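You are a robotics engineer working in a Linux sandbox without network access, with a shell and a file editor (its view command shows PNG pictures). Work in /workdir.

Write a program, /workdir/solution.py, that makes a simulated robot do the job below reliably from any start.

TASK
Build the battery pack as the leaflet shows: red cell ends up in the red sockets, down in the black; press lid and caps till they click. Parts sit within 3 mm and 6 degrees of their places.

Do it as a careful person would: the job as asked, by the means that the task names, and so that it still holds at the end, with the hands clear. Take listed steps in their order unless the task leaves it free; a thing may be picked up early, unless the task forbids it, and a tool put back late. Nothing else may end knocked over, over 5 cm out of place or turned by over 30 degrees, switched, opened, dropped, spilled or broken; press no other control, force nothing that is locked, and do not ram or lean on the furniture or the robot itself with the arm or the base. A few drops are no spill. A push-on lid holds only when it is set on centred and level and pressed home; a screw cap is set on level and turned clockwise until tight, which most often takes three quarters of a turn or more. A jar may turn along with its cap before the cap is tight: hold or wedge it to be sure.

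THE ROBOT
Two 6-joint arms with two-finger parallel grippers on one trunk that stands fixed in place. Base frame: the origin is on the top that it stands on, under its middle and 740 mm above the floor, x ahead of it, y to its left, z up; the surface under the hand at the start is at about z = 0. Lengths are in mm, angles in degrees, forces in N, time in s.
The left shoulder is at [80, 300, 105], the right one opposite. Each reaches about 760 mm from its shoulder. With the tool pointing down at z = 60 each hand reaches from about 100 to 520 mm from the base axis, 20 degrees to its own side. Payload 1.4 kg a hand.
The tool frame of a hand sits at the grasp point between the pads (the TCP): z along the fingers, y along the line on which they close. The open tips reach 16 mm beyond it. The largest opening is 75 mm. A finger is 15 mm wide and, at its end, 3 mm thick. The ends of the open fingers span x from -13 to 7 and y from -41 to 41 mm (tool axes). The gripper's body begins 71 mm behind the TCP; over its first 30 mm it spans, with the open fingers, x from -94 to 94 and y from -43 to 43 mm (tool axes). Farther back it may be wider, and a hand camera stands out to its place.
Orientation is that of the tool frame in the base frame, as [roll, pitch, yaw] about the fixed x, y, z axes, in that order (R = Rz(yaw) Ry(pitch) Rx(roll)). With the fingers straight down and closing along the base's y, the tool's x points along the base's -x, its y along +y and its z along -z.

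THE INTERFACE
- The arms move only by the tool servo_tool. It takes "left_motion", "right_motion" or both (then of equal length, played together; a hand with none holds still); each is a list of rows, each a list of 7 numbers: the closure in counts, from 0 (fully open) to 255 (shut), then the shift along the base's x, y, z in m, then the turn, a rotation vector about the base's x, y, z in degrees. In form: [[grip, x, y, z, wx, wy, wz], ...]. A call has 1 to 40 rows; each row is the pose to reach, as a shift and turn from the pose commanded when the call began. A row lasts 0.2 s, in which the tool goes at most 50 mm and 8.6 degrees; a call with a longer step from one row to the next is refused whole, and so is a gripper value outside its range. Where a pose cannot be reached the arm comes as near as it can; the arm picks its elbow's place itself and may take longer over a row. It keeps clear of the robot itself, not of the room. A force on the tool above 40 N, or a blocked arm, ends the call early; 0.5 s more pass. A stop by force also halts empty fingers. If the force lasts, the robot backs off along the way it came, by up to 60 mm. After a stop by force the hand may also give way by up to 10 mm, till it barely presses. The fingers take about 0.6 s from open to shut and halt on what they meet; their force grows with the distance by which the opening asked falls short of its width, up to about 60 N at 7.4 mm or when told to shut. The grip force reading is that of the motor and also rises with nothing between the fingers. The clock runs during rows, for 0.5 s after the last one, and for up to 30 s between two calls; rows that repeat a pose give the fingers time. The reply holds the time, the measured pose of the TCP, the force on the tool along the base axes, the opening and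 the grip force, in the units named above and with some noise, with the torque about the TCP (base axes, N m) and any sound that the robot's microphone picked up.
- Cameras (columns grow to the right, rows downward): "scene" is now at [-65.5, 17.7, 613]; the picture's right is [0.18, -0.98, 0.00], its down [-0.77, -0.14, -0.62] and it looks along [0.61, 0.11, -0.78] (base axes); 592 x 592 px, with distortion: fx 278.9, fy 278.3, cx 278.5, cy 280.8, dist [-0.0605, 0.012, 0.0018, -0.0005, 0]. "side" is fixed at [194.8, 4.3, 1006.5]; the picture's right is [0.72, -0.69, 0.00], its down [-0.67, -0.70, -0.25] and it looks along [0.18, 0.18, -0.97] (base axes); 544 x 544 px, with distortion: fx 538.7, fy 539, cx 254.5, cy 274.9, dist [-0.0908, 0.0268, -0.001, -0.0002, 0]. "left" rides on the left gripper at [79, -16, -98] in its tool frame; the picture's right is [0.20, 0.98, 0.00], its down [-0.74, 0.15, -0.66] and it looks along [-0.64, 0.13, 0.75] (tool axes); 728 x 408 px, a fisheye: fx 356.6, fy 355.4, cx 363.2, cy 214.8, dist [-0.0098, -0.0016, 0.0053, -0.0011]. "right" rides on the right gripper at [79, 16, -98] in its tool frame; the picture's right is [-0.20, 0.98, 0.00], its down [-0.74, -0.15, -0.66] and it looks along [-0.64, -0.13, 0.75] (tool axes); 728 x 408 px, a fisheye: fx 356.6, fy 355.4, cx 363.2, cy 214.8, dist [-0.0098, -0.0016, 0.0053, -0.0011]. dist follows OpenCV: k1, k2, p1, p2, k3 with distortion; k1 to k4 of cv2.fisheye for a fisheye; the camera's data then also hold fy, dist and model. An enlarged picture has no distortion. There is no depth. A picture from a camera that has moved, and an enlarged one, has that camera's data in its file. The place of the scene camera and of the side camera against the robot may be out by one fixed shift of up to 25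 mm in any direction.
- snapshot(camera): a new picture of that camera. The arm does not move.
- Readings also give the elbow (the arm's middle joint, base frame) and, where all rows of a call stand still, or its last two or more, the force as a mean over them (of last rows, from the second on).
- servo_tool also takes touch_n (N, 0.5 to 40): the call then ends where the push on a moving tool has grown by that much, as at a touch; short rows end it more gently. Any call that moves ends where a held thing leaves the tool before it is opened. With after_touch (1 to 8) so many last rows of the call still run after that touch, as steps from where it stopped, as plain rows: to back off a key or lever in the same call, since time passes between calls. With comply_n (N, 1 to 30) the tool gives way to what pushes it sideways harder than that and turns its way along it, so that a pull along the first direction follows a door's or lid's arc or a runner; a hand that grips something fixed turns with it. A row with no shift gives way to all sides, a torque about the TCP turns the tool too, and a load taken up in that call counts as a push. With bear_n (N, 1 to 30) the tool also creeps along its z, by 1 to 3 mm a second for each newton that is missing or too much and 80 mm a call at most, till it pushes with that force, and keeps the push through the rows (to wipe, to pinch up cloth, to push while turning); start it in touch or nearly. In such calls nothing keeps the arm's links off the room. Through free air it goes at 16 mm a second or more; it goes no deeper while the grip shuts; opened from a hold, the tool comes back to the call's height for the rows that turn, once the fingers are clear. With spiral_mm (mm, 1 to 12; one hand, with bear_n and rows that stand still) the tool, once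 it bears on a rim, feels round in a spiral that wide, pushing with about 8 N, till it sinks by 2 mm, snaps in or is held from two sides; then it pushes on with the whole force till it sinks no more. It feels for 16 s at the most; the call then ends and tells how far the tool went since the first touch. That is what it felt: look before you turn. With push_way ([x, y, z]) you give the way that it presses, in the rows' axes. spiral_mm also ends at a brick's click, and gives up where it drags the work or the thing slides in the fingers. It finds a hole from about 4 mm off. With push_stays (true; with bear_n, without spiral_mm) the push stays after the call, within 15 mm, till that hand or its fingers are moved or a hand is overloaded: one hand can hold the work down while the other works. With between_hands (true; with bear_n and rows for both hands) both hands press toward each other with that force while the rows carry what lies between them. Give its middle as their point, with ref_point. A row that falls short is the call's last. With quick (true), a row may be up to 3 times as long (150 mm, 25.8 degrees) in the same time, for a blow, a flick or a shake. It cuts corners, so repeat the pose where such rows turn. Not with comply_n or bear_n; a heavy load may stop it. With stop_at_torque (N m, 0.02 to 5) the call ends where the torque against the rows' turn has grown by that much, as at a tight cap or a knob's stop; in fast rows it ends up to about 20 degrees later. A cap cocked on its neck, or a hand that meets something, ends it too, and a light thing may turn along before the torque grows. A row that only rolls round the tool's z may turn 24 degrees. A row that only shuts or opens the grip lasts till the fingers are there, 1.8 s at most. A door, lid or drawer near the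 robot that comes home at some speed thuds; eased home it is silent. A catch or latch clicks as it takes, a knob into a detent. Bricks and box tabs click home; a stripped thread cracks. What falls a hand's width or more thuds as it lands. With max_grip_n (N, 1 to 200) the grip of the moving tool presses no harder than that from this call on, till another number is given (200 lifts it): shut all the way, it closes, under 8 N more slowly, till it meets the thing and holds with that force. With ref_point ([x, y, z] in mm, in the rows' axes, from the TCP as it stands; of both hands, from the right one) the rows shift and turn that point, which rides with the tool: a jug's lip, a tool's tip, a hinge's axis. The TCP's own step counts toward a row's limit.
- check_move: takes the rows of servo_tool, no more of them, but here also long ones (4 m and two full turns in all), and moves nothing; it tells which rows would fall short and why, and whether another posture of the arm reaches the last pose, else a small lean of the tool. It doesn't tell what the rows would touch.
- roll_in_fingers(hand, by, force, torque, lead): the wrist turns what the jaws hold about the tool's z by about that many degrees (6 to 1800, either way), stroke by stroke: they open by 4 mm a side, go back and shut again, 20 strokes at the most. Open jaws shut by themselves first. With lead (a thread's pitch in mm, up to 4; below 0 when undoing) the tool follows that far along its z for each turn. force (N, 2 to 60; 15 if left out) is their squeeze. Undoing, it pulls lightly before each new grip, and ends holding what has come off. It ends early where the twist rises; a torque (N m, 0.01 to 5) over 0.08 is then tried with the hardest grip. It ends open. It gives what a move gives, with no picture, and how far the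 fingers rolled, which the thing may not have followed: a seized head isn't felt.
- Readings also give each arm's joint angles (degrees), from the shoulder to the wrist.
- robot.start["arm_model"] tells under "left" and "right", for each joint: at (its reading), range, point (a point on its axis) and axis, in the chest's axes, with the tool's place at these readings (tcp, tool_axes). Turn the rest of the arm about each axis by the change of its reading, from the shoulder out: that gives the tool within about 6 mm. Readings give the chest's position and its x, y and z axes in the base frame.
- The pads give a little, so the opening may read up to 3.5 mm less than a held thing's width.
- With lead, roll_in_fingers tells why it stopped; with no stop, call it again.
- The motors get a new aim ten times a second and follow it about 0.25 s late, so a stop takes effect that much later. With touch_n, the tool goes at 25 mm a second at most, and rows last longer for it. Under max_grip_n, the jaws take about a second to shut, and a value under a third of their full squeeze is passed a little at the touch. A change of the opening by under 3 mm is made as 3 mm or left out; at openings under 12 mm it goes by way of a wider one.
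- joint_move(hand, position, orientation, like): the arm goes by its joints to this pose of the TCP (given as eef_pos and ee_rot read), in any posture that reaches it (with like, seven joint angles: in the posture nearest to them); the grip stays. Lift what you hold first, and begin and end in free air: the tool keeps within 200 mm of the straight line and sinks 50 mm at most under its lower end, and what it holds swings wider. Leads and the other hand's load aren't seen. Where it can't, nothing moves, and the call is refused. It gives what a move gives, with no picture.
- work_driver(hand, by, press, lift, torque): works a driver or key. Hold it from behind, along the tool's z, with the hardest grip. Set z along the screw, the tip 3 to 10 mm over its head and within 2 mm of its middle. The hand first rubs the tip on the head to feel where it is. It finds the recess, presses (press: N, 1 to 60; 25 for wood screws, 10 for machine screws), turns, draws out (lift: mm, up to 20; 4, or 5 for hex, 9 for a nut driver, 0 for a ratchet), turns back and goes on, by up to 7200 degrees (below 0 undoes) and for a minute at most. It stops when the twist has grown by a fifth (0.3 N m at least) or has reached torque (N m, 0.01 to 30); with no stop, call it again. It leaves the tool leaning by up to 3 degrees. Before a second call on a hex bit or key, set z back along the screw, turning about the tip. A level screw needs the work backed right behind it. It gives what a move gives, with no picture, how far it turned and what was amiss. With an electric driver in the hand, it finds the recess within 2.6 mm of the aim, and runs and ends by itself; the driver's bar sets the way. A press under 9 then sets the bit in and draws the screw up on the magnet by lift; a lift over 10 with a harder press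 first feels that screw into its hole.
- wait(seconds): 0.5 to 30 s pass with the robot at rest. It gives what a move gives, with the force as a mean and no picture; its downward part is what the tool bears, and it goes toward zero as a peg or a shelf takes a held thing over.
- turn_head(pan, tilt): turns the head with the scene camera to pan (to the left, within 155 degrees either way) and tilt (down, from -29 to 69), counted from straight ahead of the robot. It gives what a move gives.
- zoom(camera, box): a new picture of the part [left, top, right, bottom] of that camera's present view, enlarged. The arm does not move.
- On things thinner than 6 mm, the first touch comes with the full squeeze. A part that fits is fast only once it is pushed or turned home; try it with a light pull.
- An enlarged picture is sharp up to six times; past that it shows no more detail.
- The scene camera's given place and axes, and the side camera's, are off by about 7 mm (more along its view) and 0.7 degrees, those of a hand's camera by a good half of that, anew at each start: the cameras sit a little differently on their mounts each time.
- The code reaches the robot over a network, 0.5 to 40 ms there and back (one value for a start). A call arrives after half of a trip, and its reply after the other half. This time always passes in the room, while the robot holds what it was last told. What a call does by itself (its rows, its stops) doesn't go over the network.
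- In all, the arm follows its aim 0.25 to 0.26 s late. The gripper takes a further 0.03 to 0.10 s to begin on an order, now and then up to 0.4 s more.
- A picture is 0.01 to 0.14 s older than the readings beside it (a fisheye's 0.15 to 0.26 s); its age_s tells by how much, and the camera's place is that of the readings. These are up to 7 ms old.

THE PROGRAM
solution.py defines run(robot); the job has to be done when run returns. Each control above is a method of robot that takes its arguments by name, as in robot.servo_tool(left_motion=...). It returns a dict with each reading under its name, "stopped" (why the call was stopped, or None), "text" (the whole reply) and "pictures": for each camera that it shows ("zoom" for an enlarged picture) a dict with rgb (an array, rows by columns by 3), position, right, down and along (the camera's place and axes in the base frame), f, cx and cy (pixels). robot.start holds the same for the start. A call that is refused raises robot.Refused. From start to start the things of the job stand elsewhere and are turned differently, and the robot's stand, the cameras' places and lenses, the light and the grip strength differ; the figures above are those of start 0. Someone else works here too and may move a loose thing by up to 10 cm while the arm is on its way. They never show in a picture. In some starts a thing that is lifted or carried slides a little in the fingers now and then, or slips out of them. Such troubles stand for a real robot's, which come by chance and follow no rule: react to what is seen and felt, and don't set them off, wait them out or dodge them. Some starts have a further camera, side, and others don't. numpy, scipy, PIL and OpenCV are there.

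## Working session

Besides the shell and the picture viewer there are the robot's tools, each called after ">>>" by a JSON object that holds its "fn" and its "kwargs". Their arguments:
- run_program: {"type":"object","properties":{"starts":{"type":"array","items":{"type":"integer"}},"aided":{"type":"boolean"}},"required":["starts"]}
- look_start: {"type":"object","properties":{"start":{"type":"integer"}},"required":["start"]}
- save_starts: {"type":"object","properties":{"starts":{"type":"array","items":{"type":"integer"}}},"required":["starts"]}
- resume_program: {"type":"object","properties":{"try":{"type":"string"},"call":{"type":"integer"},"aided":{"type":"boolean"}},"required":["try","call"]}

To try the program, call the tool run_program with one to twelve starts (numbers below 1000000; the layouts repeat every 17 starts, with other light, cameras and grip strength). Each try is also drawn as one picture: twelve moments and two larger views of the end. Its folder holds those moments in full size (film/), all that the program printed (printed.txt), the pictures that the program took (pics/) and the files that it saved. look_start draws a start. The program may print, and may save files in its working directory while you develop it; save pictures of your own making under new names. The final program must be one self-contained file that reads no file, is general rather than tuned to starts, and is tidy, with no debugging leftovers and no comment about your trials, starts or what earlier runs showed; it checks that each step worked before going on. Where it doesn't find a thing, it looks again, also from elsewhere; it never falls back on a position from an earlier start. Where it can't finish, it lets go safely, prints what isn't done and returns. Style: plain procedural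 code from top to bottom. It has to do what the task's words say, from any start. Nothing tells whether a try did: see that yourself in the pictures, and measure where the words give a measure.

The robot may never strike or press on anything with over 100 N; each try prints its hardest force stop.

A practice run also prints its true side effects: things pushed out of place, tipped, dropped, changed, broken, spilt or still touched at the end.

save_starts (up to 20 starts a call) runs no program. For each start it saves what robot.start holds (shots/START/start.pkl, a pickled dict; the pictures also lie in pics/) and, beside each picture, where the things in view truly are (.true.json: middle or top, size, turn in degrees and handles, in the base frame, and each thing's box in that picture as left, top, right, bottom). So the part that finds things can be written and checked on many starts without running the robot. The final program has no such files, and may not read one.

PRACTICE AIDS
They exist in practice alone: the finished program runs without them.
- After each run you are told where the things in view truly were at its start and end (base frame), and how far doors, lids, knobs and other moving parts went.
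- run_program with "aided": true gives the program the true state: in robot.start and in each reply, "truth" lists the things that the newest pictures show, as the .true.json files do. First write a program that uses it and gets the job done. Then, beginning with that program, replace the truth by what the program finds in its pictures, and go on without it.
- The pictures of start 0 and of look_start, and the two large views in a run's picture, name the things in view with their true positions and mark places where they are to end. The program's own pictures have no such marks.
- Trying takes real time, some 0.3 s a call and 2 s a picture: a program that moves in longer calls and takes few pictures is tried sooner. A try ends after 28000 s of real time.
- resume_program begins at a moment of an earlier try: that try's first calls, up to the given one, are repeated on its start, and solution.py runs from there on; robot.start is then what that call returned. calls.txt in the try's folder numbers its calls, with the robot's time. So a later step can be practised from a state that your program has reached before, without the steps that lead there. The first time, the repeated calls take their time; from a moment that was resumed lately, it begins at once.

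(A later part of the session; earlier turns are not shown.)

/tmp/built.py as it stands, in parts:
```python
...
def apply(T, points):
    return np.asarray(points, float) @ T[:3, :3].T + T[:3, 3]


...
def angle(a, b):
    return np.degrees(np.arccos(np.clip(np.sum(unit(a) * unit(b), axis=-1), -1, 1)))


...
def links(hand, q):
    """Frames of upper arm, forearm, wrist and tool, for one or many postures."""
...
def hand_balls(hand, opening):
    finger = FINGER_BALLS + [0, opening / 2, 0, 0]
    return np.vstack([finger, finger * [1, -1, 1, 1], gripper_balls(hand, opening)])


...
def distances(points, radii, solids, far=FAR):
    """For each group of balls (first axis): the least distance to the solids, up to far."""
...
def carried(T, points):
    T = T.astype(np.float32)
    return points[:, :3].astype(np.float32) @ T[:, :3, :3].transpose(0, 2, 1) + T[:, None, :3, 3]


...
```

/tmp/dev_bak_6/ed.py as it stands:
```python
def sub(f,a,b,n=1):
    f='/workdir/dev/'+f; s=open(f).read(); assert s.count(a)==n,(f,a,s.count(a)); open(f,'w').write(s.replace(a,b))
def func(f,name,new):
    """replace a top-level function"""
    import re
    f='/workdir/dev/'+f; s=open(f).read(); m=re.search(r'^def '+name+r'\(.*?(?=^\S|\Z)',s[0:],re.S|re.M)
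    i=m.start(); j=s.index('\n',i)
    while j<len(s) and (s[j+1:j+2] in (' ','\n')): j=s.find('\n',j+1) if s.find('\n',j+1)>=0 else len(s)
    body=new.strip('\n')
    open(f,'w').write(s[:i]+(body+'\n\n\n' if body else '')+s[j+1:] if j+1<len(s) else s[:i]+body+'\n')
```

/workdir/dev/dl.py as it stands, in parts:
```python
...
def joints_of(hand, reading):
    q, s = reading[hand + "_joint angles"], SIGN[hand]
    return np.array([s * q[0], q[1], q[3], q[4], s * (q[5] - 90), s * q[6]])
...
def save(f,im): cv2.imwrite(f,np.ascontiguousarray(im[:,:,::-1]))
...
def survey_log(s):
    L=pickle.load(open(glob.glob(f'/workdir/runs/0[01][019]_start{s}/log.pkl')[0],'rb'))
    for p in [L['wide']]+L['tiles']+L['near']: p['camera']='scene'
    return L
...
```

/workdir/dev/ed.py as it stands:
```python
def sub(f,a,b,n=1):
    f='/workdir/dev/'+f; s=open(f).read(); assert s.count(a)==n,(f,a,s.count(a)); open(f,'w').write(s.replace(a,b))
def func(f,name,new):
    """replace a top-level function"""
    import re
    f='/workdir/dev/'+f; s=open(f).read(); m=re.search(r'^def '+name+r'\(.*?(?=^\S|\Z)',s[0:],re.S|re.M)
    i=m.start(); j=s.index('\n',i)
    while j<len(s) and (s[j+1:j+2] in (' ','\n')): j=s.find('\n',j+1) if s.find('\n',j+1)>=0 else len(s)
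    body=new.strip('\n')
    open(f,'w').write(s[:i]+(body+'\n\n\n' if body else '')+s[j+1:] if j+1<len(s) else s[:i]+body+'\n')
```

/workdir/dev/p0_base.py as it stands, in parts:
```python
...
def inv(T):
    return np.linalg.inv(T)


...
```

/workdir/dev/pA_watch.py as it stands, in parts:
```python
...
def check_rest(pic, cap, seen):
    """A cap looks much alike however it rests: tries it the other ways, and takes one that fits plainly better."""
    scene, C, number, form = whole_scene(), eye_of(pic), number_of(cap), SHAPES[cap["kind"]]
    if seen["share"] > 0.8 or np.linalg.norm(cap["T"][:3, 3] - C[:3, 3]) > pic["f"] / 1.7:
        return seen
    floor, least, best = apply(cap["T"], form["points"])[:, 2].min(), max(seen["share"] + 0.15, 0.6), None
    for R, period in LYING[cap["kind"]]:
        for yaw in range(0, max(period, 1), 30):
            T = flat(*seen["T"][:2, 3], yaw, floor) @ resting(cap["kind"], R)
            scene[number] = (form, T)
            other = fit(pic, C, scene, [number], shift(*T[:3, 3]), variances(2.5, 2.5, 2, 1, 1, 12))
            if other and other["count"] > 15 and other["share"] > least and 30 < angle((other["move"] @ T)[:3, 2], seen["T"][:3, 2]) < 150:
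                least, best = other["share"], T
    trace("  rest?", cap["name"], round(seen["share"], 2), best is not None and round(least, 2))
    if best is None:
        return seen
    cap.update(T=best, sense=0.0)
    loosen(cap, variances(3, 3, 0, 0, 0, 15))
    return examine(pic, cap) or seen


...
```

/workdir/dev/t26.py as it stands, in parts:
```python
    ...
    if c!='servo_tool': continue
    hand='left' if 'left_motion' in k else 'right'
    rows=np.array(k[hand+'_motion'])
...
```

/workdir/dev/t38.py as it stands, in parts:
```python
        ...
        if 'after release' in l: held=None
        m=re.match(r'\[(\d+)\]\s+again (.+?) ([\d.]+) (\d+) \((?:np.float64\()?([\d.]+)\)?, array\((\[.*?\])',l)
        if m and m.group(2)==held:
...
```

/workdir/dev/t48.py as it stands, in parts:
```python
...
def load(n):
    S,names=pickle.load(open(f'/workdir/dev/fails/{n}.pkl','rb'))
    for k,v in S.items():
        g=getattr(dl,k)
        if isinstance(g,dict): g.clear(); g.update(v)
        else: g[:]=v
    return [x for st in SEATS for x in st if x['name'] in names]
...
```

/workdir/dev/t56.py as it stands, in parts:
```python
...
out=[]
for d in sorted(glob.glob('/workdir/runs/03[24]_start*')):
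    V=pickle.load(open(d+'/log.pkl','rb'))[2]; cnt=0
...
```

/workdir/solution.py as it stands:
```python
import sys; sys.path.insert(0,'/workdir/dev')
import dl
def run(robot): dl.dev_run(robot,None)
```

View /tmp/a.png

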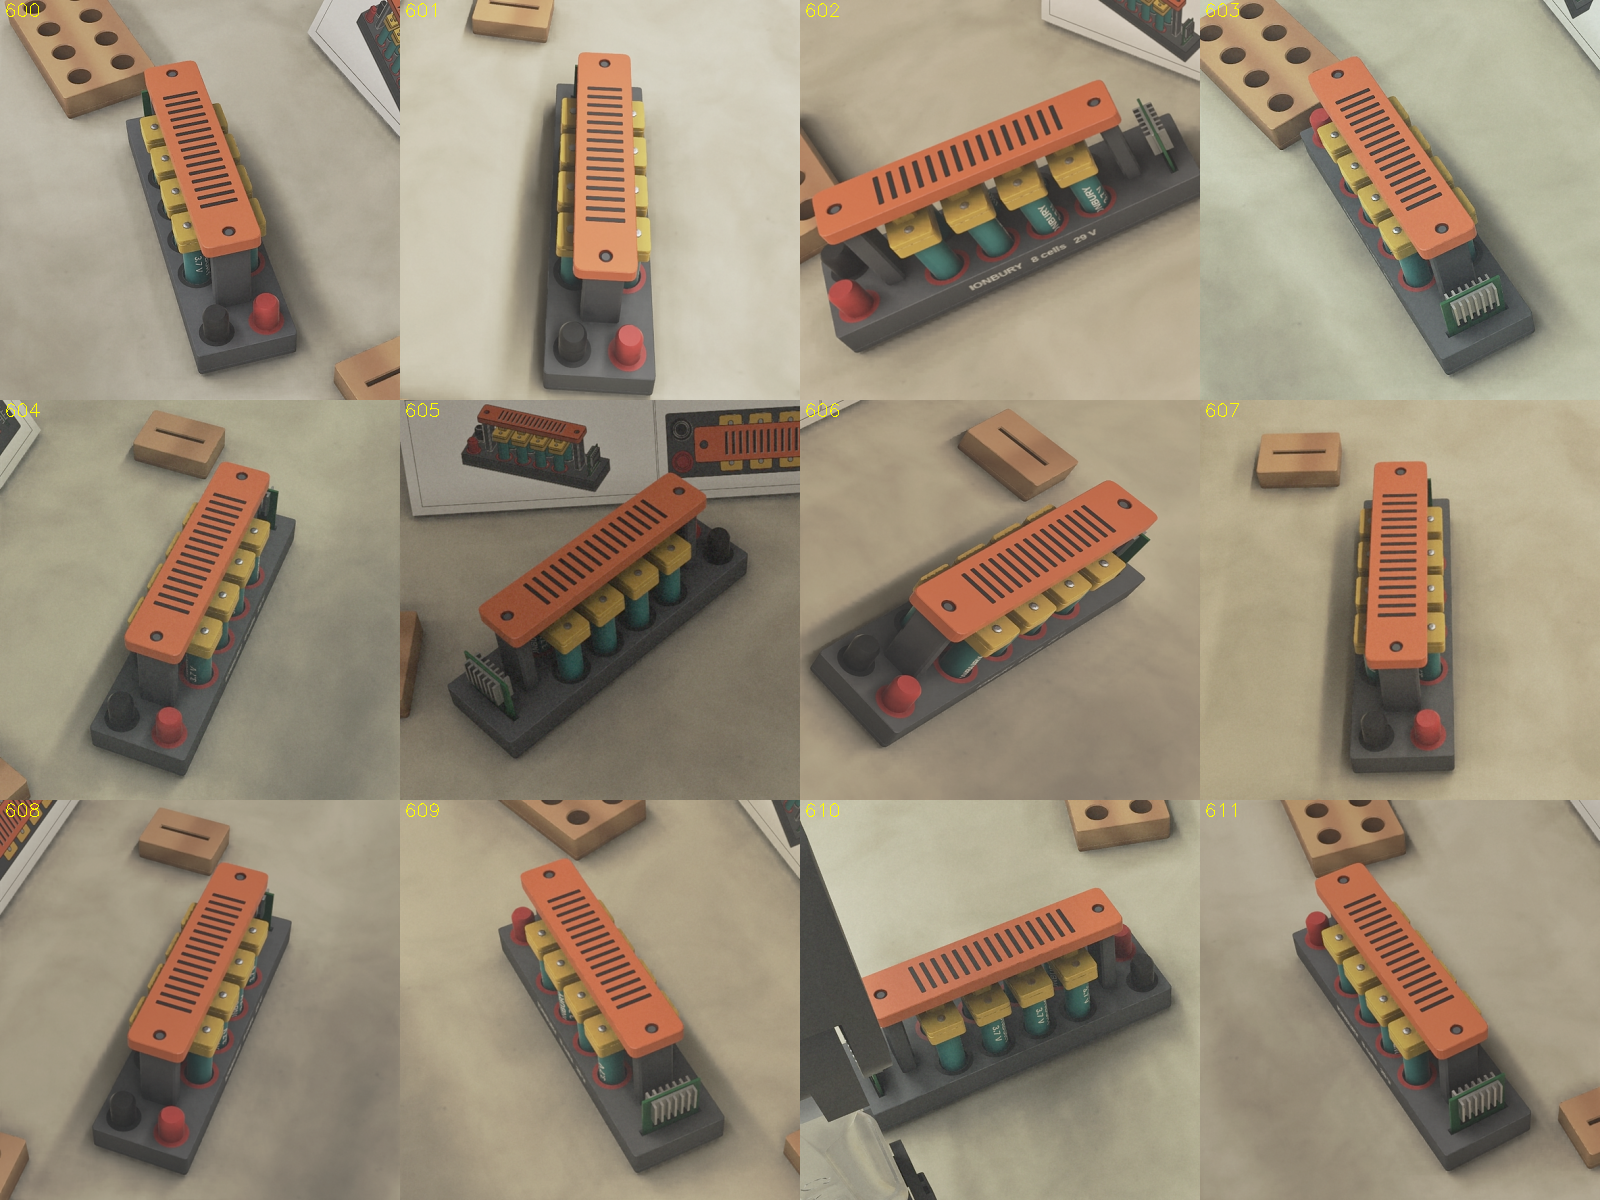

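```bash
cd /workdir/dev; awk -F'[][]' '$2>=654 && $2<=716' ../runs/045_start603/trace.txt | grep -v "sight\|picture\|fingers\|capsense\|rest?\|again\|slots\|guess" | sed -E 's/np.float64//g; s/ +/ /g' | cut -c1-170 | head -60; cat p9_move.py
```

```text
[654] absent? black_cap 0.0 1.0
[654] absent? black_cap 0.0 1.0
[654] forget black_cap [173.74 5.67 8.85]
[654] adopt black_cap [138.36 72.46 8.98] 0.8 51 None
[654] not seen or not workable black_cap True False inf 0
[654] plan black_cap rounds 59 moves 2 cost 17.1 [2.3, 5.3, 1.5, 2.9]
[654] MOVE left black_cap None [138.36 72.46 8.98] -> None [318.33 508.08 13.29] tilt 32 40 grasp [10.6 0. 9.62]
[654] route left attempts 2 faults 0 ends [30.87 31.44]
[655] drive left rows 24 off [-0.34 -0.43 0.11] [ 2.03 -2.07 1.92] F [-0.6 -0.7 0.8] w 28.1 
[657] drive left rows 4 off [ 0.05 -0.06 -0.2 ] [ 1.71 -0.96 1.71] F [-0.5 0.9 0.5] w 28.1 
[658] absent? bridge 2 0.6 0.3
[659] drive left rows 3 off [ 0.19 -0.08 0.13] [ 1.93 -1.12 1.49] F [-0.5 0.1 0.9] w 28.1 
[660] absent? bridge 2 0.48 0.19
[660] before touching black_cap
[661] drive left rows 3 off [-0.11 -0.02 0.1 ] [ 0.68 -0.59 0.24] F [ 1.2 -3.2 2.2] w 28.1 
[662] drive left rows 3 off [-0.21 0.01 -0.06] [-0.63 -0.66 0.14] F [ 0.9 -1.5 0.2] w 28.1 
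[663] drive left rows 6 off [-0.08 0.05 0.07] [-3.12 2.26 5.46] F [1.5 0.7 1.9] w 28.1 {'touch_n': 20.0} out of reach 
[664] drive left rows 5 off [-0.26 -0.03 -0.05] [ 0.34 -0.57 -1.4 ] F [ 1.9 0.8 -1.8] w 28.1 
[664] plan black_cap rounds 59 moves 2 cost 19.7 [4.4, 5.3, 1.7, 3.2]
[664] MOVE left black_cap None [138.88 72.38 8.85] -> None [318.33 508.08 13.29] tilt 32 40 grasp [10.6 0. 9.62]
[664] route left attempts 0 faults 1 ends [36.38 31.44]
[665] drive left rows 4 off [-0.26 -0.08 0.21] [ 1.87 -0.68 -0.03] F [-1. -0.2 1.2] w 28.1 
[667] drive left rows 4 off [-0.23 -0.11 0.16] [ 2.51 -0.39 0.3 ] F [-2.6 -0.3 1.3] w 28.1 
[668] absent? bridge 2 0.61 0.34
[669] drive left rows 3 off [-0.18 -0.16 0.04] [0.98 0.19 0.56] F [-1.2 -0.6 1.3] w 28.1 
[670] absent? bridge 2 0.47 0.21
[670] before touching black_cap
[671] drive left rows 6 off [-0.09 -0.18 -0.02] [-1.29 4.46 5.4 ] F [-0.8 2.9 -1. ] w 28.1 {'touch_n': 20.0} out of reach 
[672] drive left rows 5 off [-0.04 0.19 -0.21] [-1.65 -0.69 -0.11] F [ 0.2 -0.1 -1. ] w 28.1 
[672] plan black_cap rounds 59 moves 2 cost 24.0 [7.0, 5.9, 2.4, 3.8]
[672] MOVE left black_cap None [139.13 72.36 8.74] -> None [318.33 508.08 13.29] tilt 32 40 grasp [10.6 0. 9.62]
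[672] route left attempts 0 faults 1 ends [36.03 31.44]
[673] drive left rows 4 off [-0.01 0.04 0.08] [-0.86 -0.67 -0.14] F [ 0.2 1.2 -0.2] w 28.1 
[675] drive left rows 4 off [ 0.09 0.05 -0.17] [-1.24 -0.8 0.6 ] F [0.2 0.1 0.9] w 28.1 
[677] drive left rows 3 off [ 0.1 -0.08 0.27] [-0.51 0.98 -0.11] F [-1.3 0. 1.6] w 28.1 
[678] absent? bridge 2 0.52 0.21
[678] before touching black_cap
[679] drive left rows 3 off [ 0.16 -0.03 0.06] [ 0.88 -0.65 0.28] F [-1.3 -0.7 -0.2] w 28.1 
[680] drive left rows 3 off [ 0.06 -0.08 -0.04] [ 0.68 -0.6 0.54] F [-1.1 -0.8 0.1] w 28.1 
[681] drive left rows 3 off [-0.05 -0.05 -0.15] [-0.78 -1.01 0.45] F [ 1.4 -0.8 0.3] w 28.1 
[682] drive left rows 3 off [-0.03 -0.06 0.01] [-0.03 -0.71 0.39] F [ 1.6 -0.5 0.2] w 28.1 
[683] drive left rows 6 off [ 0.34 -0.05 0.21] [-1.43 3.12 4.67] F [-1.5 2.3 -0.2] w 28.1 {'touch_n': 20.0} out of reach 
[684] drive left rows 5 off [-0.43 0.07 -0.26] [-0.22 -1.78 -0.74] F [-0.4 -0.5 -2.3] w 28.1 
[684] plan black_cap rounds 57 moves 2 cost 23.1 [8.9, 5.6, 1.1, 2.5]
[684] MOVE left black_cap None [139.26 72.25 8.66] slide [30.31 17.5 0. ] tilt 0
[685] drive left rows 5 off [-0.43 0.07 -0.26] [-0.12 -1.98 -0.44] F [ 1.2 -0.5 0.7] w 46.0 {'max_grip_n': 30.0} 
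[685] route left attempts 2 faults 5 ends [40.65 34.01]
[687] drive left rows 30 off [-0.53 -0.54 -0.42] [ 0.35 -0.9 2.61] F [ 0.1 -1.2 1.1] w 46.0 
[689] drive left rows 4 off [-0.56 -0.4 -0.1 ] [0.33 0.17 3.85] F [-0.6 -0.1 1.1] w 46.0 
[691] drive left rows 3 off [-0.58 -0.42 -0.06] [ 0.23 -1.25 3.31] F [-0.1 0.3 1. ] w 46.0 
[692] before touching black_cap
[693] drive left rows 3 off [-0.16 0.02 0.17] [-0.6 0.64 -0.73] F [0. 0.5 1. ] w 46.0 
[694] drive left rows 3 off [-0.16 0.02 0.09] [-0.7 0.23 -0.87] F [-0.8 1.3 -0.2] w 46.0 
[695] drive left rows 3 off [0.24 0.01 0.08] [ 0.2 -0.68 -0.46] F [-1.2 1.9 -1. ] w 46.0 
[696] drive left rows 3 off [0.12 0.02 0.02] [ 0.15 -1.41 -0.13] F [ 0.5 0.1 -0.8] w 46.0 
[697] drive left rows 6 off [0.22 0.02 0.19] [ 0.77 0.02 -0.47] F [-0.6 0.4 1.7] w 46.0 {'touch_n': 20.0} 
[698] drive left rows 8 off [ 0.23 0.12 -0.21] [ 0.37 0.22 -0.97] F [ 1.1 -2. -0.2] w 26.0 {'max_grip_n': 30.0} 
[699] drive left rows 8 off [ 0.28 0.15 -0.23] [-0.53 -0.49 -1.03] F [-2.8 0.5 0.4] w 26.0 
[700] drive left rows 5 off [ 0.08 0.16 -0.22] [-0.13 0.01 -1.03] F [ 1.3 -1.6 0.7] w 46.0 {'max_grip_n': 30.0} 
[701] drive left rows 5 off [-0.11 -0.01 0. ] [ 0.68 -0.18 -1.02] F [ 0.7 0.1 -1.4] w 46.0 


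# ---------------------------------------------------------------- moving the arms

ROBOT = {}
FOLDED = np.array([0.0, -20.0, 78.0, 75.0, 0.0, 0.0])
GRIP_FORCE = 30.0
GIVE = np.array([0.14, 0.14, 0.14, 3.0, 3.0, 3.0])  # degrees for each N m


def call(control, **arguments):
    reply = getattr(ROBOT["robot"], control)(**arguments)
    if "left_eef_pos" in reply:
        NOW.update(reply)
        for hand in HANDS:
            note_pose(hand, pose_of(hand, reply))
    if named(NOW["fitting"]) and any(sound in str(reply.get("heard")) for sound in ("snap", "click")):
        named(NOW["fitting"])["clicked"] = True
    return reply


def counts(opening):
    return float(np.clip(255 * (1 - opening / 75), 0, 255))


def posture_of(hand):
    return backward(hand, ARMS[hand]["read"])[0]


def servo(hand, rows, options):
    """Plays rows of shifts (mm) and turns. A row out of reach counts as a stop, and a stretched arm is drawn in a little."""
    rows = [[ARMS[hand]["grip"], *map(float, row * [1e-3, 1e-3, 1e-3, 1, 1, 1])] for row in rows]
    reply = call("servo_tool", **{hand + "_motion": rows}, **options)
    if "out of reach" not in reply["text"]:
        return reply
    if "stretched" in reply["text"]:
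        x, y = 0.006 * unit(FOOT[hand][:2] - ARMS[hand]["read"][:2, 3])
        reply = call("servo_tool", **{hand + "_motion": [[ARMS[hand]["grip"], float(x), float(y), 0, 0, 0, 0]] * 3})
    return dict(reply, stopped="out of reach")


def drive(hand, reads, step=35.0, still=2, **options):
    """Sends a hand through poses, given as they will read. Gives the reply of the last call."""
    arm = ARMS[hand]
    way = [arm["aim"]]
    for T in reads:
        distance, degrees = gap(way[-1], T)
        n = int(max(distance / step, degrees / 6.5)) + 1
        way += [blend(way[-1], T, (i + 1) / n) for i in range(n)]
    way += [way[-1]] * still
    for first in range(0, len(way) - 1, 25):
        A, part, before = way[first], way[first + 1:first + 26], arm["read"]
        rows = [np.r_[T[:3, 3] - A[:3, 3], rotvec(T[:3, :3] @ A[:3, :3].T)] for T in part]
        reply = servo(hand, rows, options)
        passed = [T for T in part if not reply["stopped"] and min(gap(T, E)[0] for E in (A, part[-1])) > 3]
        for turned in np.diff(backward(hand, np.array([before] + passed + [arm["read"]]))[0], axis=0):
            arm["lash"] = np.clip(arm["lash"] + np.where(np.abs(turned) > 0.04, turned / 0.15, 0), -1, 1)
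        if reply["stopped"]:
            break
    arm["aim"] = arm["read"] if reply["stopped"] else way[-1]
    trace("drive", hand, "rows", len(way) - 1, "off", untwist(arm["read"] @ inv(way[-1]))[3:], arm["read"][:3, 3] - way[-1][:3, 3], "F", force_on(hand), "w", NOW[hand + "_grip_width"], options or "", reply["stopped"] or "", reply.get("heard", ""))
    return reply


def trim(hand):
    """In free air: takes most of what the tool falls short of its aim as lasting, so that the next move makes up for it."""
    arm = ARMS[hand]
    arm["aim"] = blend(arm["aim"], arm["read"], np.clip(gap(arm["aim"], arm["read"])[0] / 3, 0.5, 0.9))


def ease_off(hand):
    """In touch: takes the aim back toward where the tool is, so that the hand won't spring when it lets go."""
    drive(hand, [blend(ARMS[hand]["read"], ARMS[hand]["aim"], 0.25)], still=0)


def force_on(hand):
    return np.array(NOW[hand + "_ft_force"], float)


def glide(hand, *poses, **options):
    """Moves the tool straight through true poses. Tells whether it got to the last without a stop."""
    return not drive(hand, [reading_for(hand, T) for T in poses], **options)["stopped"]


def settle(hand, T, within=0.5):
    """Brings the tool to a true pose and makes up for where it falls short. Tells whether it met nothing."""
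    for _ in range(4):
        distance, degrees = gap(tool_of(hand), T)
        if distance < within and degrees < within:
            break
        trim(hand)
        if not glide(hand, T, step=15.0) or np.linalg.norm(force_on(hand)) > 16:
            return False
    return True


def bearing(hand, T, force):
    """The aim at which the soft joints make the fingertips, held up at the true pose T, bear straight down with a force."""
    read = reading_for(hand, T)
    q = backward(hand, read)[0]
    J, push = joint_axes(hand, q)[0], -force * EZ
    torque = (np.degrees(J[:3]).T @ push + J[3:].T @ np.cross(apply(read, [0, 0, 16]), push)) / 1000
    return forward(hand, q + GIVE * torque)


def set_jaws(hand, opening):
    """Opens the jaws so far, or with 0 shuts them on what is between them."""
    ARMS[hand]["grip"] = counts(opening)
    drive(hand, [], still=5 if opening else 8, max_grip_n=GRIP_FORCE)


def jaws_of(hand):
    return max(NOW[hand + "_grip_width"], 0.0)


def swing_to(hand, way):
    """Moves an arm through postures."""
    length = resampled(way, 2)[1]
    return not drive(hand, forward(hand, resampled(way, int(length / 2.2) + 3)[0][1:]))["stopped"]


def travel(hand, posture):
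    """Takes an arm to a posture by a clear way; the other arm is parked first."""
    other = HANDS[1 - HANDS.index(hand)]
    if not ARMS[other]["parked"] and not park(other):
        return False
    ARMS[hand]["parked"] = False
    way = route(hand, posture, jaws_of(hand))
    return way is not None and swing_to(hand, way)


def park(hand):
    if not ARMS[hand]["parked"]:
        way = route(hand, ARMS[hand]["park"], jaws_of(hand))
        ARMS[hand]["parked"] = way is not None and swing_to(hand, way)
    return ARMS[hand]["parked"]


def fold_arms():
    """Draws both hands up and back, out of the head's view."""
    for hand in HANDS:
        here = posture_of(hand)
        ARMS[hand]["park"] = FOLDED + here * [1, 0, 0, 0, 0, 0]
        ARMS[hand]["parked"] = swing_to(hand, np.array([here, ARMS[hand]["park"]]))


def spread_arms():
    """Parks each arm swung outward, as far as there is room for it."""
    for hand in HANDS:
        here = posture_of(hand)
        for swing in (50, 35, 20):
            goal = FOLDED + [-SIGN[hand] * swing, 0, 0, 0, 0, 0]
            if clearance(hand, np.linspace(here, goal, 12), hand_balls(hand, 75), obstacles(hand))[0].min() > 50:
                ARMS[hand].update(park=goal, parked=swing_to(hand, np.array([here, goal])))
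                break


def over(hand, T, opening, rises):
    """The first pose, back along the tool and up from T, that is in reach and has a clear straight way down to T."""
    balls, solids = loaded_balls(hand, opening), obstacles(hand)
    best, most = T, -np.inf
    for back, up in rises:
        high = shift(0, 0, up) @ T @ shift(0, 0, -back)
        Q, room = postures(hand, np.array([blend(T, high, t) for t in (0.25, 0.5, 0.75, 1)]))
        clear = np.min(clearance(hand, Q, balls, solids, 20.0)[0] - [0, 3, 7, 12])
        if room.min() > 1 and clear > most + 1:
            best, most = high, min(clear, 1)
    return best
```

```bash
cd /workdir/dev; cat > t58.py <<'E'
from dl import *
import re
for d in sorted(glob.glob('/workdir/runs/045_start*')+glob.glob('/workdir/runs/03[24]_start*')):
    L=pickle.load(open(d+'/log.pkl','rb'))[1]
    for i,(n,k,r) in enumerate(L):
        if 'out of reach' in r.get('text',''):
            h='left' if 'left_motion' in k else 'right'
            t=r['text']; j=t.find('out of reach')
            print(d[-12:],i+1,h,np.round(joints_of(h,r)),r[h+'_eef_pos'],t[max(0,j-30):j+170].replace('\n',' '))
E
OMP_NUM_THREADS=1 python t58.py | cut -c1-330 | head -40; cat p7_room.py
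```

```text
032_start305 744 left [ 24. -51.  94.  73. -14.  -7.] [165.5, 385.1, 350.5] 10.9, 224.8, 270.0] left hand out of reach, approached as far as the arm can: row 19 (row 19: the arm can't take that pose from this posture; short by 7.0 mm and 1.0 degrees) right_eef_pos: [305.6, -2
034_start420 565 left [-88.  24. 105.  51. -46. -86.] [162.9, -46.9, 15.8] 65.0, 171.9, 345.9] left hand out of reach, approached as far as the arm can: row 1 (row 1: the arm would meet the robot's body; short by 15.0 mm and 0.0 degrees) right_eef_pos: [220.3, -494.1, 338.2]
045_start603 663 left [-75. -26. 150.  25.  -7. -12.] [130.0, 83.9, 25.9] 34.8, 391.0, 343.0] left hand out of reach, approached as far as the arm can: row 4 (row 4: the arm would meet the robot's body; short by 5.0 mm and 0.0 degrees) right_eef_pos: [304.7, -248.3, 337.7] 
045_start603 671 left [-74. -26. 150.  25.  -7. -12.] [132.9, 86.5, 25.5] 34.0, 393.1, 341.9] left hand out of reach, approached as far as the arm can: row 3 (row 3: the arm would meet the robot's body; short by 5.0 mm and 0.0 degrees) right_eef_pos: [304.7, -248.2, 337.7] 
045_start603 683 left [-74. -25. 150.  25.  -7. -12.] [132.0, 84.7, 24.7] 35.0, 388.9, 344.0] left hand out of reach, approached as far as the arm can: row 4 (row 4: the arm would meet the robot's body; short by 6.0 mm and 0.0 degrees) right_eef_pos: [304.7, -248.2, 337.7] 
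045_start603 707 left [-64. -41. 142.  42.  -2.  -2.] [156.0, 114.3, 98.6] -7.0, 437.0, 305.1] left hand out of reach, approached as far as the arm can: row 1 (row 1: the arm would meet the robot's body; short by 12.0 mm and 0.0 degrees) right_eef_pos: [304.7, -248.2, 337.7]
045_start603 711 left [-63. -41. 142.  41.  -1.  -1.] [157.9, 113.7, 98.6] -9.0, 435.9, 305.1] left hand out of reach, approached as far as the arm can: row 1 (row 1: the arm would meet the robot's body; short by 14.0 mm and 0.0 degrees) right_eef_pos: [304.7, -248.2, 337.7]
045_start603 715 left [-64. -41. 142.  41.  -2.  -2.] [156.1, 112.4, 97.1] -8.0, 436.9, 304.8] left hand out of reach, approached as far as the arm can: row 1 (row 1: the arm would meet the robot's body; short by 15.0 mm and 0.0 degrees) right_eef_pos: [304.7, -248.2, 337.7]


# ---------------------------------------------------------------- keeping clear: balls on the arm against solids

FAR = 60.0
WALL = shape([box("any", (-WALL_BEHIND - 200, -WALL_BEHIND), (-1200, 1200), (0, 1000)),
              box("any", (-WALL_BEHIND, 30), (-1200, 1200), (690, 1000))])


def balls_along(a, b, radius, count):
    return np.c_[np.linspace(a, b, count), np.full(count, float(radius))]


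def finger_balls():
    """For the finger on the +y side, with its pad at y = 0. The farther from the tip, the more margin they have."""
    heights, heels, outers = np.array(FINGER)[::-1].T
    balls, z = [], 14.6
    while z > -66:
        heel, inner, outer = np.interp(z, heights, heels), 0.09 + 0.048 * (16 - z), np.interp(z, heights, outers)
        r = (outer - inner) / 2
        y, pitch = inner + r, max(1.7 * r, 3.6)
        count = int((6.5 - heel - 2 * r) / pitch) + 2
        balls.append(balls_along((heel + r, y, z), (6.5 - r, y, z), 1.1 * r + 0.02 * (16 - z), count))
        z -= pitch
    return np.vstack(balls)


FINGER_BALLS = finger_balls()
ARM_BALLS = (balls_along((0, 0, 120), (0, 0, 264), 55, 4),
             np.vstack([balls_along((-10, 0, 10), (-55, 0, 45), 70, 2), balls_along((-60, 0, 100), (-60, 0, 245), 56, 4)]),
             np.vstack([balls_along((-62, 0, z), (5, 0, z), 48, 3) for z in (45, 80)]))


def gripper_balls(hand, opening):
    y = 17 * SIGN[hand]
    return np.vstack([balls_along((x, -max(opening / 2 + 14, 33), -82), (x, max(opening / 2 + 14, 33), -82), 19, 5)
                      for x in (-83, -57, -31, -5)]
                     + [balls_along((x, -opening / 2 - 14, -61), (x, opening / 2 + 14, -61), 12, 5) for x in (-86, -68)]
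                     + [balls_along((-44, 0, -112), (-44, 0, -140), 40, 2), balls_along((-84, -10, -112), (-84, 10, -112), 21, 2),
                        balls_along((5, 0, -124), (70, y, -116), 13, 5), [[87, y, -108, 20]]])


def hand_balls(hand, opening):
    finger = FINGER_BALLS + [0, opening / 2, 0, 0]
    return np.vstack([finger, finger * [1, -1, 1, 1], gripper_balls(hand, opening)])


def main_faces(s):
    """Fourteen faces that enclose a solid, each as unlike the earlier ones as can be."""
    if "main" not in s:
        flatness = np.sum(np.abs(s["points"] @ s["faces"][:, :3].T + s["faces"][:, 3]) < 1e-3, 0)
        size = np.array([np.ptp(s["points"][np.abs(s["points"] @ f[:3] + f[3]) < 1e-3], axis=0).sum() for f in s["faces"]])
        chosen = [int(np.argmax(size * flatness))]
        while len(chosen) < 14:
            unlike = np.clip(1 - (s["faces"][:, :3] @ s["faces"][chosen, :3].T).max(1), 0, 0.25)
            chosen.append(int(np.argmax(unlike * size)))
        s["main"] = s["faces"][chosen]
    return s["main"]


def packed(scene):
    solids = [(s, T, inv(T)) for form, T in scene for s in form["solids"] if not s["mark"]]
    return dict(faces=np.array([main_faces(s) @ back for s, _, back in solids], np.float32),
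                middles=np.array([apply(T, s["middle"]) for s, T, _ in solids], np.float32),
                radii=np.array([s["radius"] for s, _, _ in solids], np.float32))


def distances(points, radii, solids, far=FAR):
    """For each group of balls (first axis): the least distance to the solids, up to far."""
    flat_points = points.reshape(-1, 3).astype(np.float32)
    out = np.full(len(flat_points), far, np.float32)
    radii = np.broadcast_to(radii, points.shape[:-1]).ravel()
    if len(flat_points):
        low, high = flat_points.min(0), flat_points.max(0)
        reach = solids["radii"] + radii.max() + far
        near = np.linalg.norm(np.clip(solids["middles"], low, high) - solids["middles"], axis=1) < reach
        squares = np.einsum("ij,ij->i", flat_points, flat_points)
        for faces, middle, radius in zip(solids["faces"][near], solids["middles"][near], solids["radii"][near]):
            k = np.flatnonzero(squares - flat_points @ (2 * middle) + middle @ middle < (radii + (radius + far)) ** 2)
            out[k] = np.minimum(out[k], (faces[:, :3] @ flat_points[k].T + faces[:, 3:]).max(0) - radii[k])
    return out.reshape(len(points), -1).min(1, initial=far)


def standing(without=()):
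    """All that stands on the bench or behind it, bar the arms."""
    parts = [part for part, t in zip(whole_scene(), THINGS) if t["on"] not in HANDS and t["name"] not in without]
    return parts + [(STANDS, UP)] + ([(WALL, place_of(named("leaflet")))] if named("leaflet") else [])


def obstacles(hand, without=()):
    """All that a hand has to keep clear of while the other is parked, bar the bench top and its own arm."""
    other = HANDS[1 - HANDS.index(hand)]
    parked = frames_at(other, ARMS[other]["park"])
    return packed(standing(without) + list(zip(LINKS[other], parked)) + [(fingers_of(other), parked[3])])


OWN_LINKS = [packed([(form, np.eye(4))]) for form in LINKS["left"][:2]]


def carried(T, points):
    T = T.astype(np.float32)
    return points[:, :3].astype(np.float32) @ T[:, :3, :3].transpose(0, 2, 1) + T[:, None, :3, 3]


def rough_errors(hand):
    e = ERROR[hand]
    return (shift(*FOOT[hand]) @ twist(e[:6]) @ shift(*-FOOT[hand]),
            e[6:12] + e[12:18] * joint_axes(hand, backward(hand, ARMS[hand]["read"])[0])[1])


def postures(hand, T):
    """Joint readings, near enough for planning, at which the tool is truly at T, and the room left in the joints."""
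    foot, offsets = rough_errors(hand)
    return backward(hand, inv(foot) @ T, offsets)


def frames_at(hand, Q):
    foot, offsets = rough_errors(hand)
    return foot @ links(hand, Q + offsets)


def clearance(hand, Q, balls, solids, far=FAR):
    """For many postures: the least distance to anything, and the height of the hand's lowest point."""
    F = frames_at(hand, Q)
    points = np.concatenate([carried(F[:, i], b) for i, b in enumerate(ARM_BALLS + (balls,))], 1)
    radii = np.concatenate([b[:, 3] for b in ARM_BALLS + (balls,)]).astype(np.float32)
    height = (points[..., 2] - radii).min(1)
    clear = np.minimum(distances(points, radii, solids, far), height)
    bulky = balls[balls[:, 3] > 8]
    for i, link in enumerate(OWN_LINKS):
        own = distances(carried(inv(F[:, i]) @ F[:, 3], bulky), bulky[:, 3], link, 12.0) - 4
        clear = np.minimum(clear, np.where(own < 8, own, far))
    return clear, height


def held_by(hand):
    return next((thing for thing in THINGS if thing["on"] == hand), None)


def loaded_balls(hand, opening):
    balls, thing = hand_balls(hand, opening), held_by(hand)
    if thing:
        points = np.vstack([SKINS[thing["kind"]]["points"][:70], SHAPES[thing["kind"]]["points"][::5]])
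        balls = np.vstack([balls, np.c_[apply(thing["T"], points), np.ones(len(points))]])
    return balls


def resampled(way, count):
    lengths = np.r_[0, np.cumsum(np.abs(np.diff(way, axis=0) * [1, 1, 0.8, 0.5, 0.5, 0.3]).max(1) + 1e-6)]
    at = np.linspace(0, 1, count)
    at = 0.5 * at + 0.25 * (1 - np.cos(np.pi * at))
    return np.array([np.interp(at * lengths[-1], lengths, joint) for joint in way.T]).T, lengths[-1]


def route(hand, goal, opening):
    """Postures by way of which the arm gets to a posture: high over the work and well clear of all. None if there are none."""
    rng, here = np.random.default_rng(0), backward(hand, ARMS[hand]["read"])[0]
    balls, solids = loaded_balls(hand, opening), obstacles(hand)
    end_clear, end_height = clearance(hand, np.array([here, goal]), balls, solids)
    ends = frames_at(hand, np.array([here, goal]))[:, 3]
    low, high = LIMITS[hand][0] + 4, LIMITS[hand][1] - 4
    low[2] = 30

    def price(way):
        Q, length = resampled(way, int(np.clip(resampled(way, 2)[1] / 2.5, 8, 45)))
        clear, height = clearance(hand, Q, balls, solids, 40.0)
        T = frames_at(hand, Q)[:, 3]
        away = np.array([np.linalg.norm(T[:, :2, 3] - E[:2, 3], axis=1) + angle(T[:, :3, 1], E[:3, 1]) for E in ends]).T
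        must = np.minimum(12, (end_clear + 0.25 * away).min(1) - 1.5)
        near = np.maximum(np.minimum(40, (end_clear + 0.8 * away).min(1)) - clear, 0)
        low_down = np.maximum(np.minimum(110, (end_height + 1.2 * away).min(1)) - height, 0)
        faults = near.max() + near.mean() + 0.5 * low_down.max() + 20 * np.maximum(must - clear, 0).sum()
        faults += 300 * np.any(clear < must) + 1e3 * np.any(clear < np.minimum(must, 7))
        return faults + 0.15 * length + 0.03 * np.maximum(height - 160, 0).max(), faults

    best = np.array([here, goal])
    cost, faults = price(best)
    for attempt in range(400):
        if faults < (6 if attempt < 25 else 20 if attempt < 70 else 300):
            break
        if attempt % 2 and len(best) > 2:
            vias = best[1:-1] + rng.normal(size=(len(best) - 2, 6)) * rng.uniform(2, 10)
        else:
            lift = rng.normal([0, -18, 0, 0, 0, 0], np.array([3, 9, 12, 10, 6, 3]) * (1 + attempt / 60))
            share = np.array([[rng.uniform(0, 0.25)], [rng.uniform(0.75, 1)]])
            vias = here + share * (goal - here) + lift * rng.uniform(0.5, 1.2, (2, 1))
        way = np.vstack([here, np.clip(vias, low, high), goal])
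        new_cost, new_faults = price(way)
        if new_cost < cost:
            best, cost, faults = way, new_cost, new_faults
    trace("route", hand, "attempts", attempt, "faults", round(float(faults)), "ends", end_clear)
    return best if faults < 1e3 else None
```

```bash
cd /workdir/dev; cat > t59.py <<'E'
from dl import *
rows=[]
for d in sorted(glob.glob('/workdir/runs/045_start*')+glob.glob('/workdir/runs/03[24]_start*')):
    L=pickle.load(open(d+'/log.pkl','rb'))[1]
    for i,(n,k,r) in enumerate(L):
        if n!='servo_tool': continue
        h='left' if 'left_motion' in k else 'right'
        q=joints_of(h,r); F=links(h,q[None]); b=hand_balls(h,max(r[h+'_grip_width'],0)); b=b[b[:,3]>8]
        own=[distances(carried(inv(F[:,j])@F[:,3],b),b[:,3],link,90.)[0] for j,link in enumerate(OWN_LINKS)]
        P=apply(F[0,3],b[:,:3])
        dz=np.maximum(P[:,2]-105,0); foot=(np.hypot(np.linalg.norm(P[:,:2]-FOOT[h][:2],axis=1),dz)-b[:,3]).min()
        heel=apply(F[0,3],[-44,0,-100]); 
        rows.append(["robot's body" in r['text'],*own,foot,np.linalg.norm(heel-FOOT[h]),*q,int(d[-3:]),i+1])
R=np.array(rows,float); np.save('/tmp/own.npy',R)
print(R[R[:,0]==1].round(0))
ok=R[R[:,0]==0]
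for c in (1,3,4): print(c); print(ok[np.argsort(ok[:,c])[:8]].round(0)); print(np.percentile(ok[:,c],[.1,.3,1,3]))
E
OMP_NUM_THREADS=1 python t59.py
```

```text
[[  1.  90.  17. 294. 358. -88.  24. 105.  51. -46. -86. 420. 565.]
 [  1.  33.  26.  91. 215. -75. -26. 150.  25.  -7. -12. 603. 663.]
 [  1.  31.  26.  88. 213. -74. -26. 150.  25.  -7. -12. 603. 671.]
 [  1.  33.  26.  91. 216. -74. -25. 150.  25.  -7. -12. 603. 683.]
 [  1.   5.  27.  62. 209. -64. -41. 142.  42.  -2.  -2. 603. 707.]
 [  1.   6.  27.  63. 210. -63. -41. 142.  41.  -1.  -1. 603. 711.]
 [  1.   5.  27.  63. 210. -64. -41. 142.  41.  -2.  -2. 603. 715.]]
1
[[  0.   2.  24.  68. 195. -68. -32. 142.  48.  21.  36. 420.  43.]
 [  0.   3.  23.  67. 193. -67. -34. 140.  52.  22.  38. 420.  41.]
 [  0.   3.  24.  69. 194. -68. -32. 143.  48.  22.  37. 420.  42.]
 [  0.   4.  24.  69. 193. -66. -34. 140.  54.  22.  39. 420.  36.]
 [  0.   4.  25.  64. 205. -49. -25. 138.  52.  -7.  -9. 312.  41.]
 [  0.   4.  23.  69. 194. -67. -33. 140.  53.  22.  38. 420.  40.]
 [  0.   4.  24.  78. 195. -47. -20. 141.  51.  -5. -21. 602. 495.]
 [  0.   4.  27.  69. 139. -32. -35. 149.  58.  -8. -36. 304. 452.]]
[ 7.99 11.26 23.64 47.41]
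3
[[  0.   8.  24.  63. 213. -78. -25. 137.  51.   3.   4. 607.  82.]
 [  0.   9.  24.  63. 213. -78. -25. 136.  51.   3.   4. 607.  81.]
 [  0.   7.  27.  64. 211. -64. -41. 141.  42.  -2.  -2. 603. 705.]
 [  0.   7.  27.  64. 211. -63. -41. 141.  42.  -2.  -2. 603. 708.]
 [  0.   4.  25.  64. 205. -49. -25. 138.  52.  -7.  -9. 312.  41.]
 [  0.   8.  27.  64. 212. -64. -41. 141.  42.  -2.  -2. 603. 716.]
 [  0.   8.  27.  64. 212. -64. -41. 141.  42.  -2.  -2. 603. 717.]
 [  0.   5.  25.  65. 205. -49. -25. 138.  52.  -7.  -9. 312.  42.]]
[ 66.78  74.    92.37 110.22]
4
[[  0.  10.  27.  66. 137. -29. -35. 148.  60.  -6. -50. 425. 386.]
 [  0.  10.  27.  66. 137. -29. -35. 148.  60.  -6. -50. 425. 385.]
 [  0.  10.  27.  67. 138. -29. -34. 148.  60.  -6. -50. 306. 422.]
 [  0.  11.  27.  67. 138. -29. -34. 148.  60.  -6. -50. 306. 421.]
 [  0.   4.  27.  69. 139. -32. -35. 149.  58.  -8. -36. 304. 452.]
 [  0.  12.  27.  67. 140. -30. -36. 146.  64.  -6. -51. 425. 384.]
 [  0.  12.  27.  67. 140. -30. -36. 146.  64.  -6. -51. 425. 382.]
 [  0.   5.  27.  70. 140. -32. -35. 149.  58.  -7. -36. 304. 453.]]
[147.1  162.62 182.3  211.25]
```

```bash
cd /workdir/dev; python - <<'E'
from ed import *
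sub('pA_watch.py','''            if other and other["count"] > 15 and other["share"] > least and 30 < angle((other["move"] @ T)[:3, 2], seen["T"][:3, 2]) < 150:
''','''            better = other and other["count"] > 15 and other["share"] > least
            if better and 30 < angle((other["move"] @ T)[:3, 2], seen["T"][:3, 2]) < 150:
''')
E
python build.py; cp ../solution.py built_046.py; cd ..; python -c "import solution; print('ok')"; grep -nE "open\(|pickle|truth|trace\(|import " solution.py; python -m pyflakes solution.py 2>&1 | head
```

```text
2683 lines; over 130: 0
ok
7:import numpy as np
8:import cv2
9:from scipy.spatial import ConvexHull
10:from scipy.spatial.transform import Rotation
838:                spread=np.sqrt(np.trace(expected[:3, :3])))
python3.13: No module named pyflakes
```

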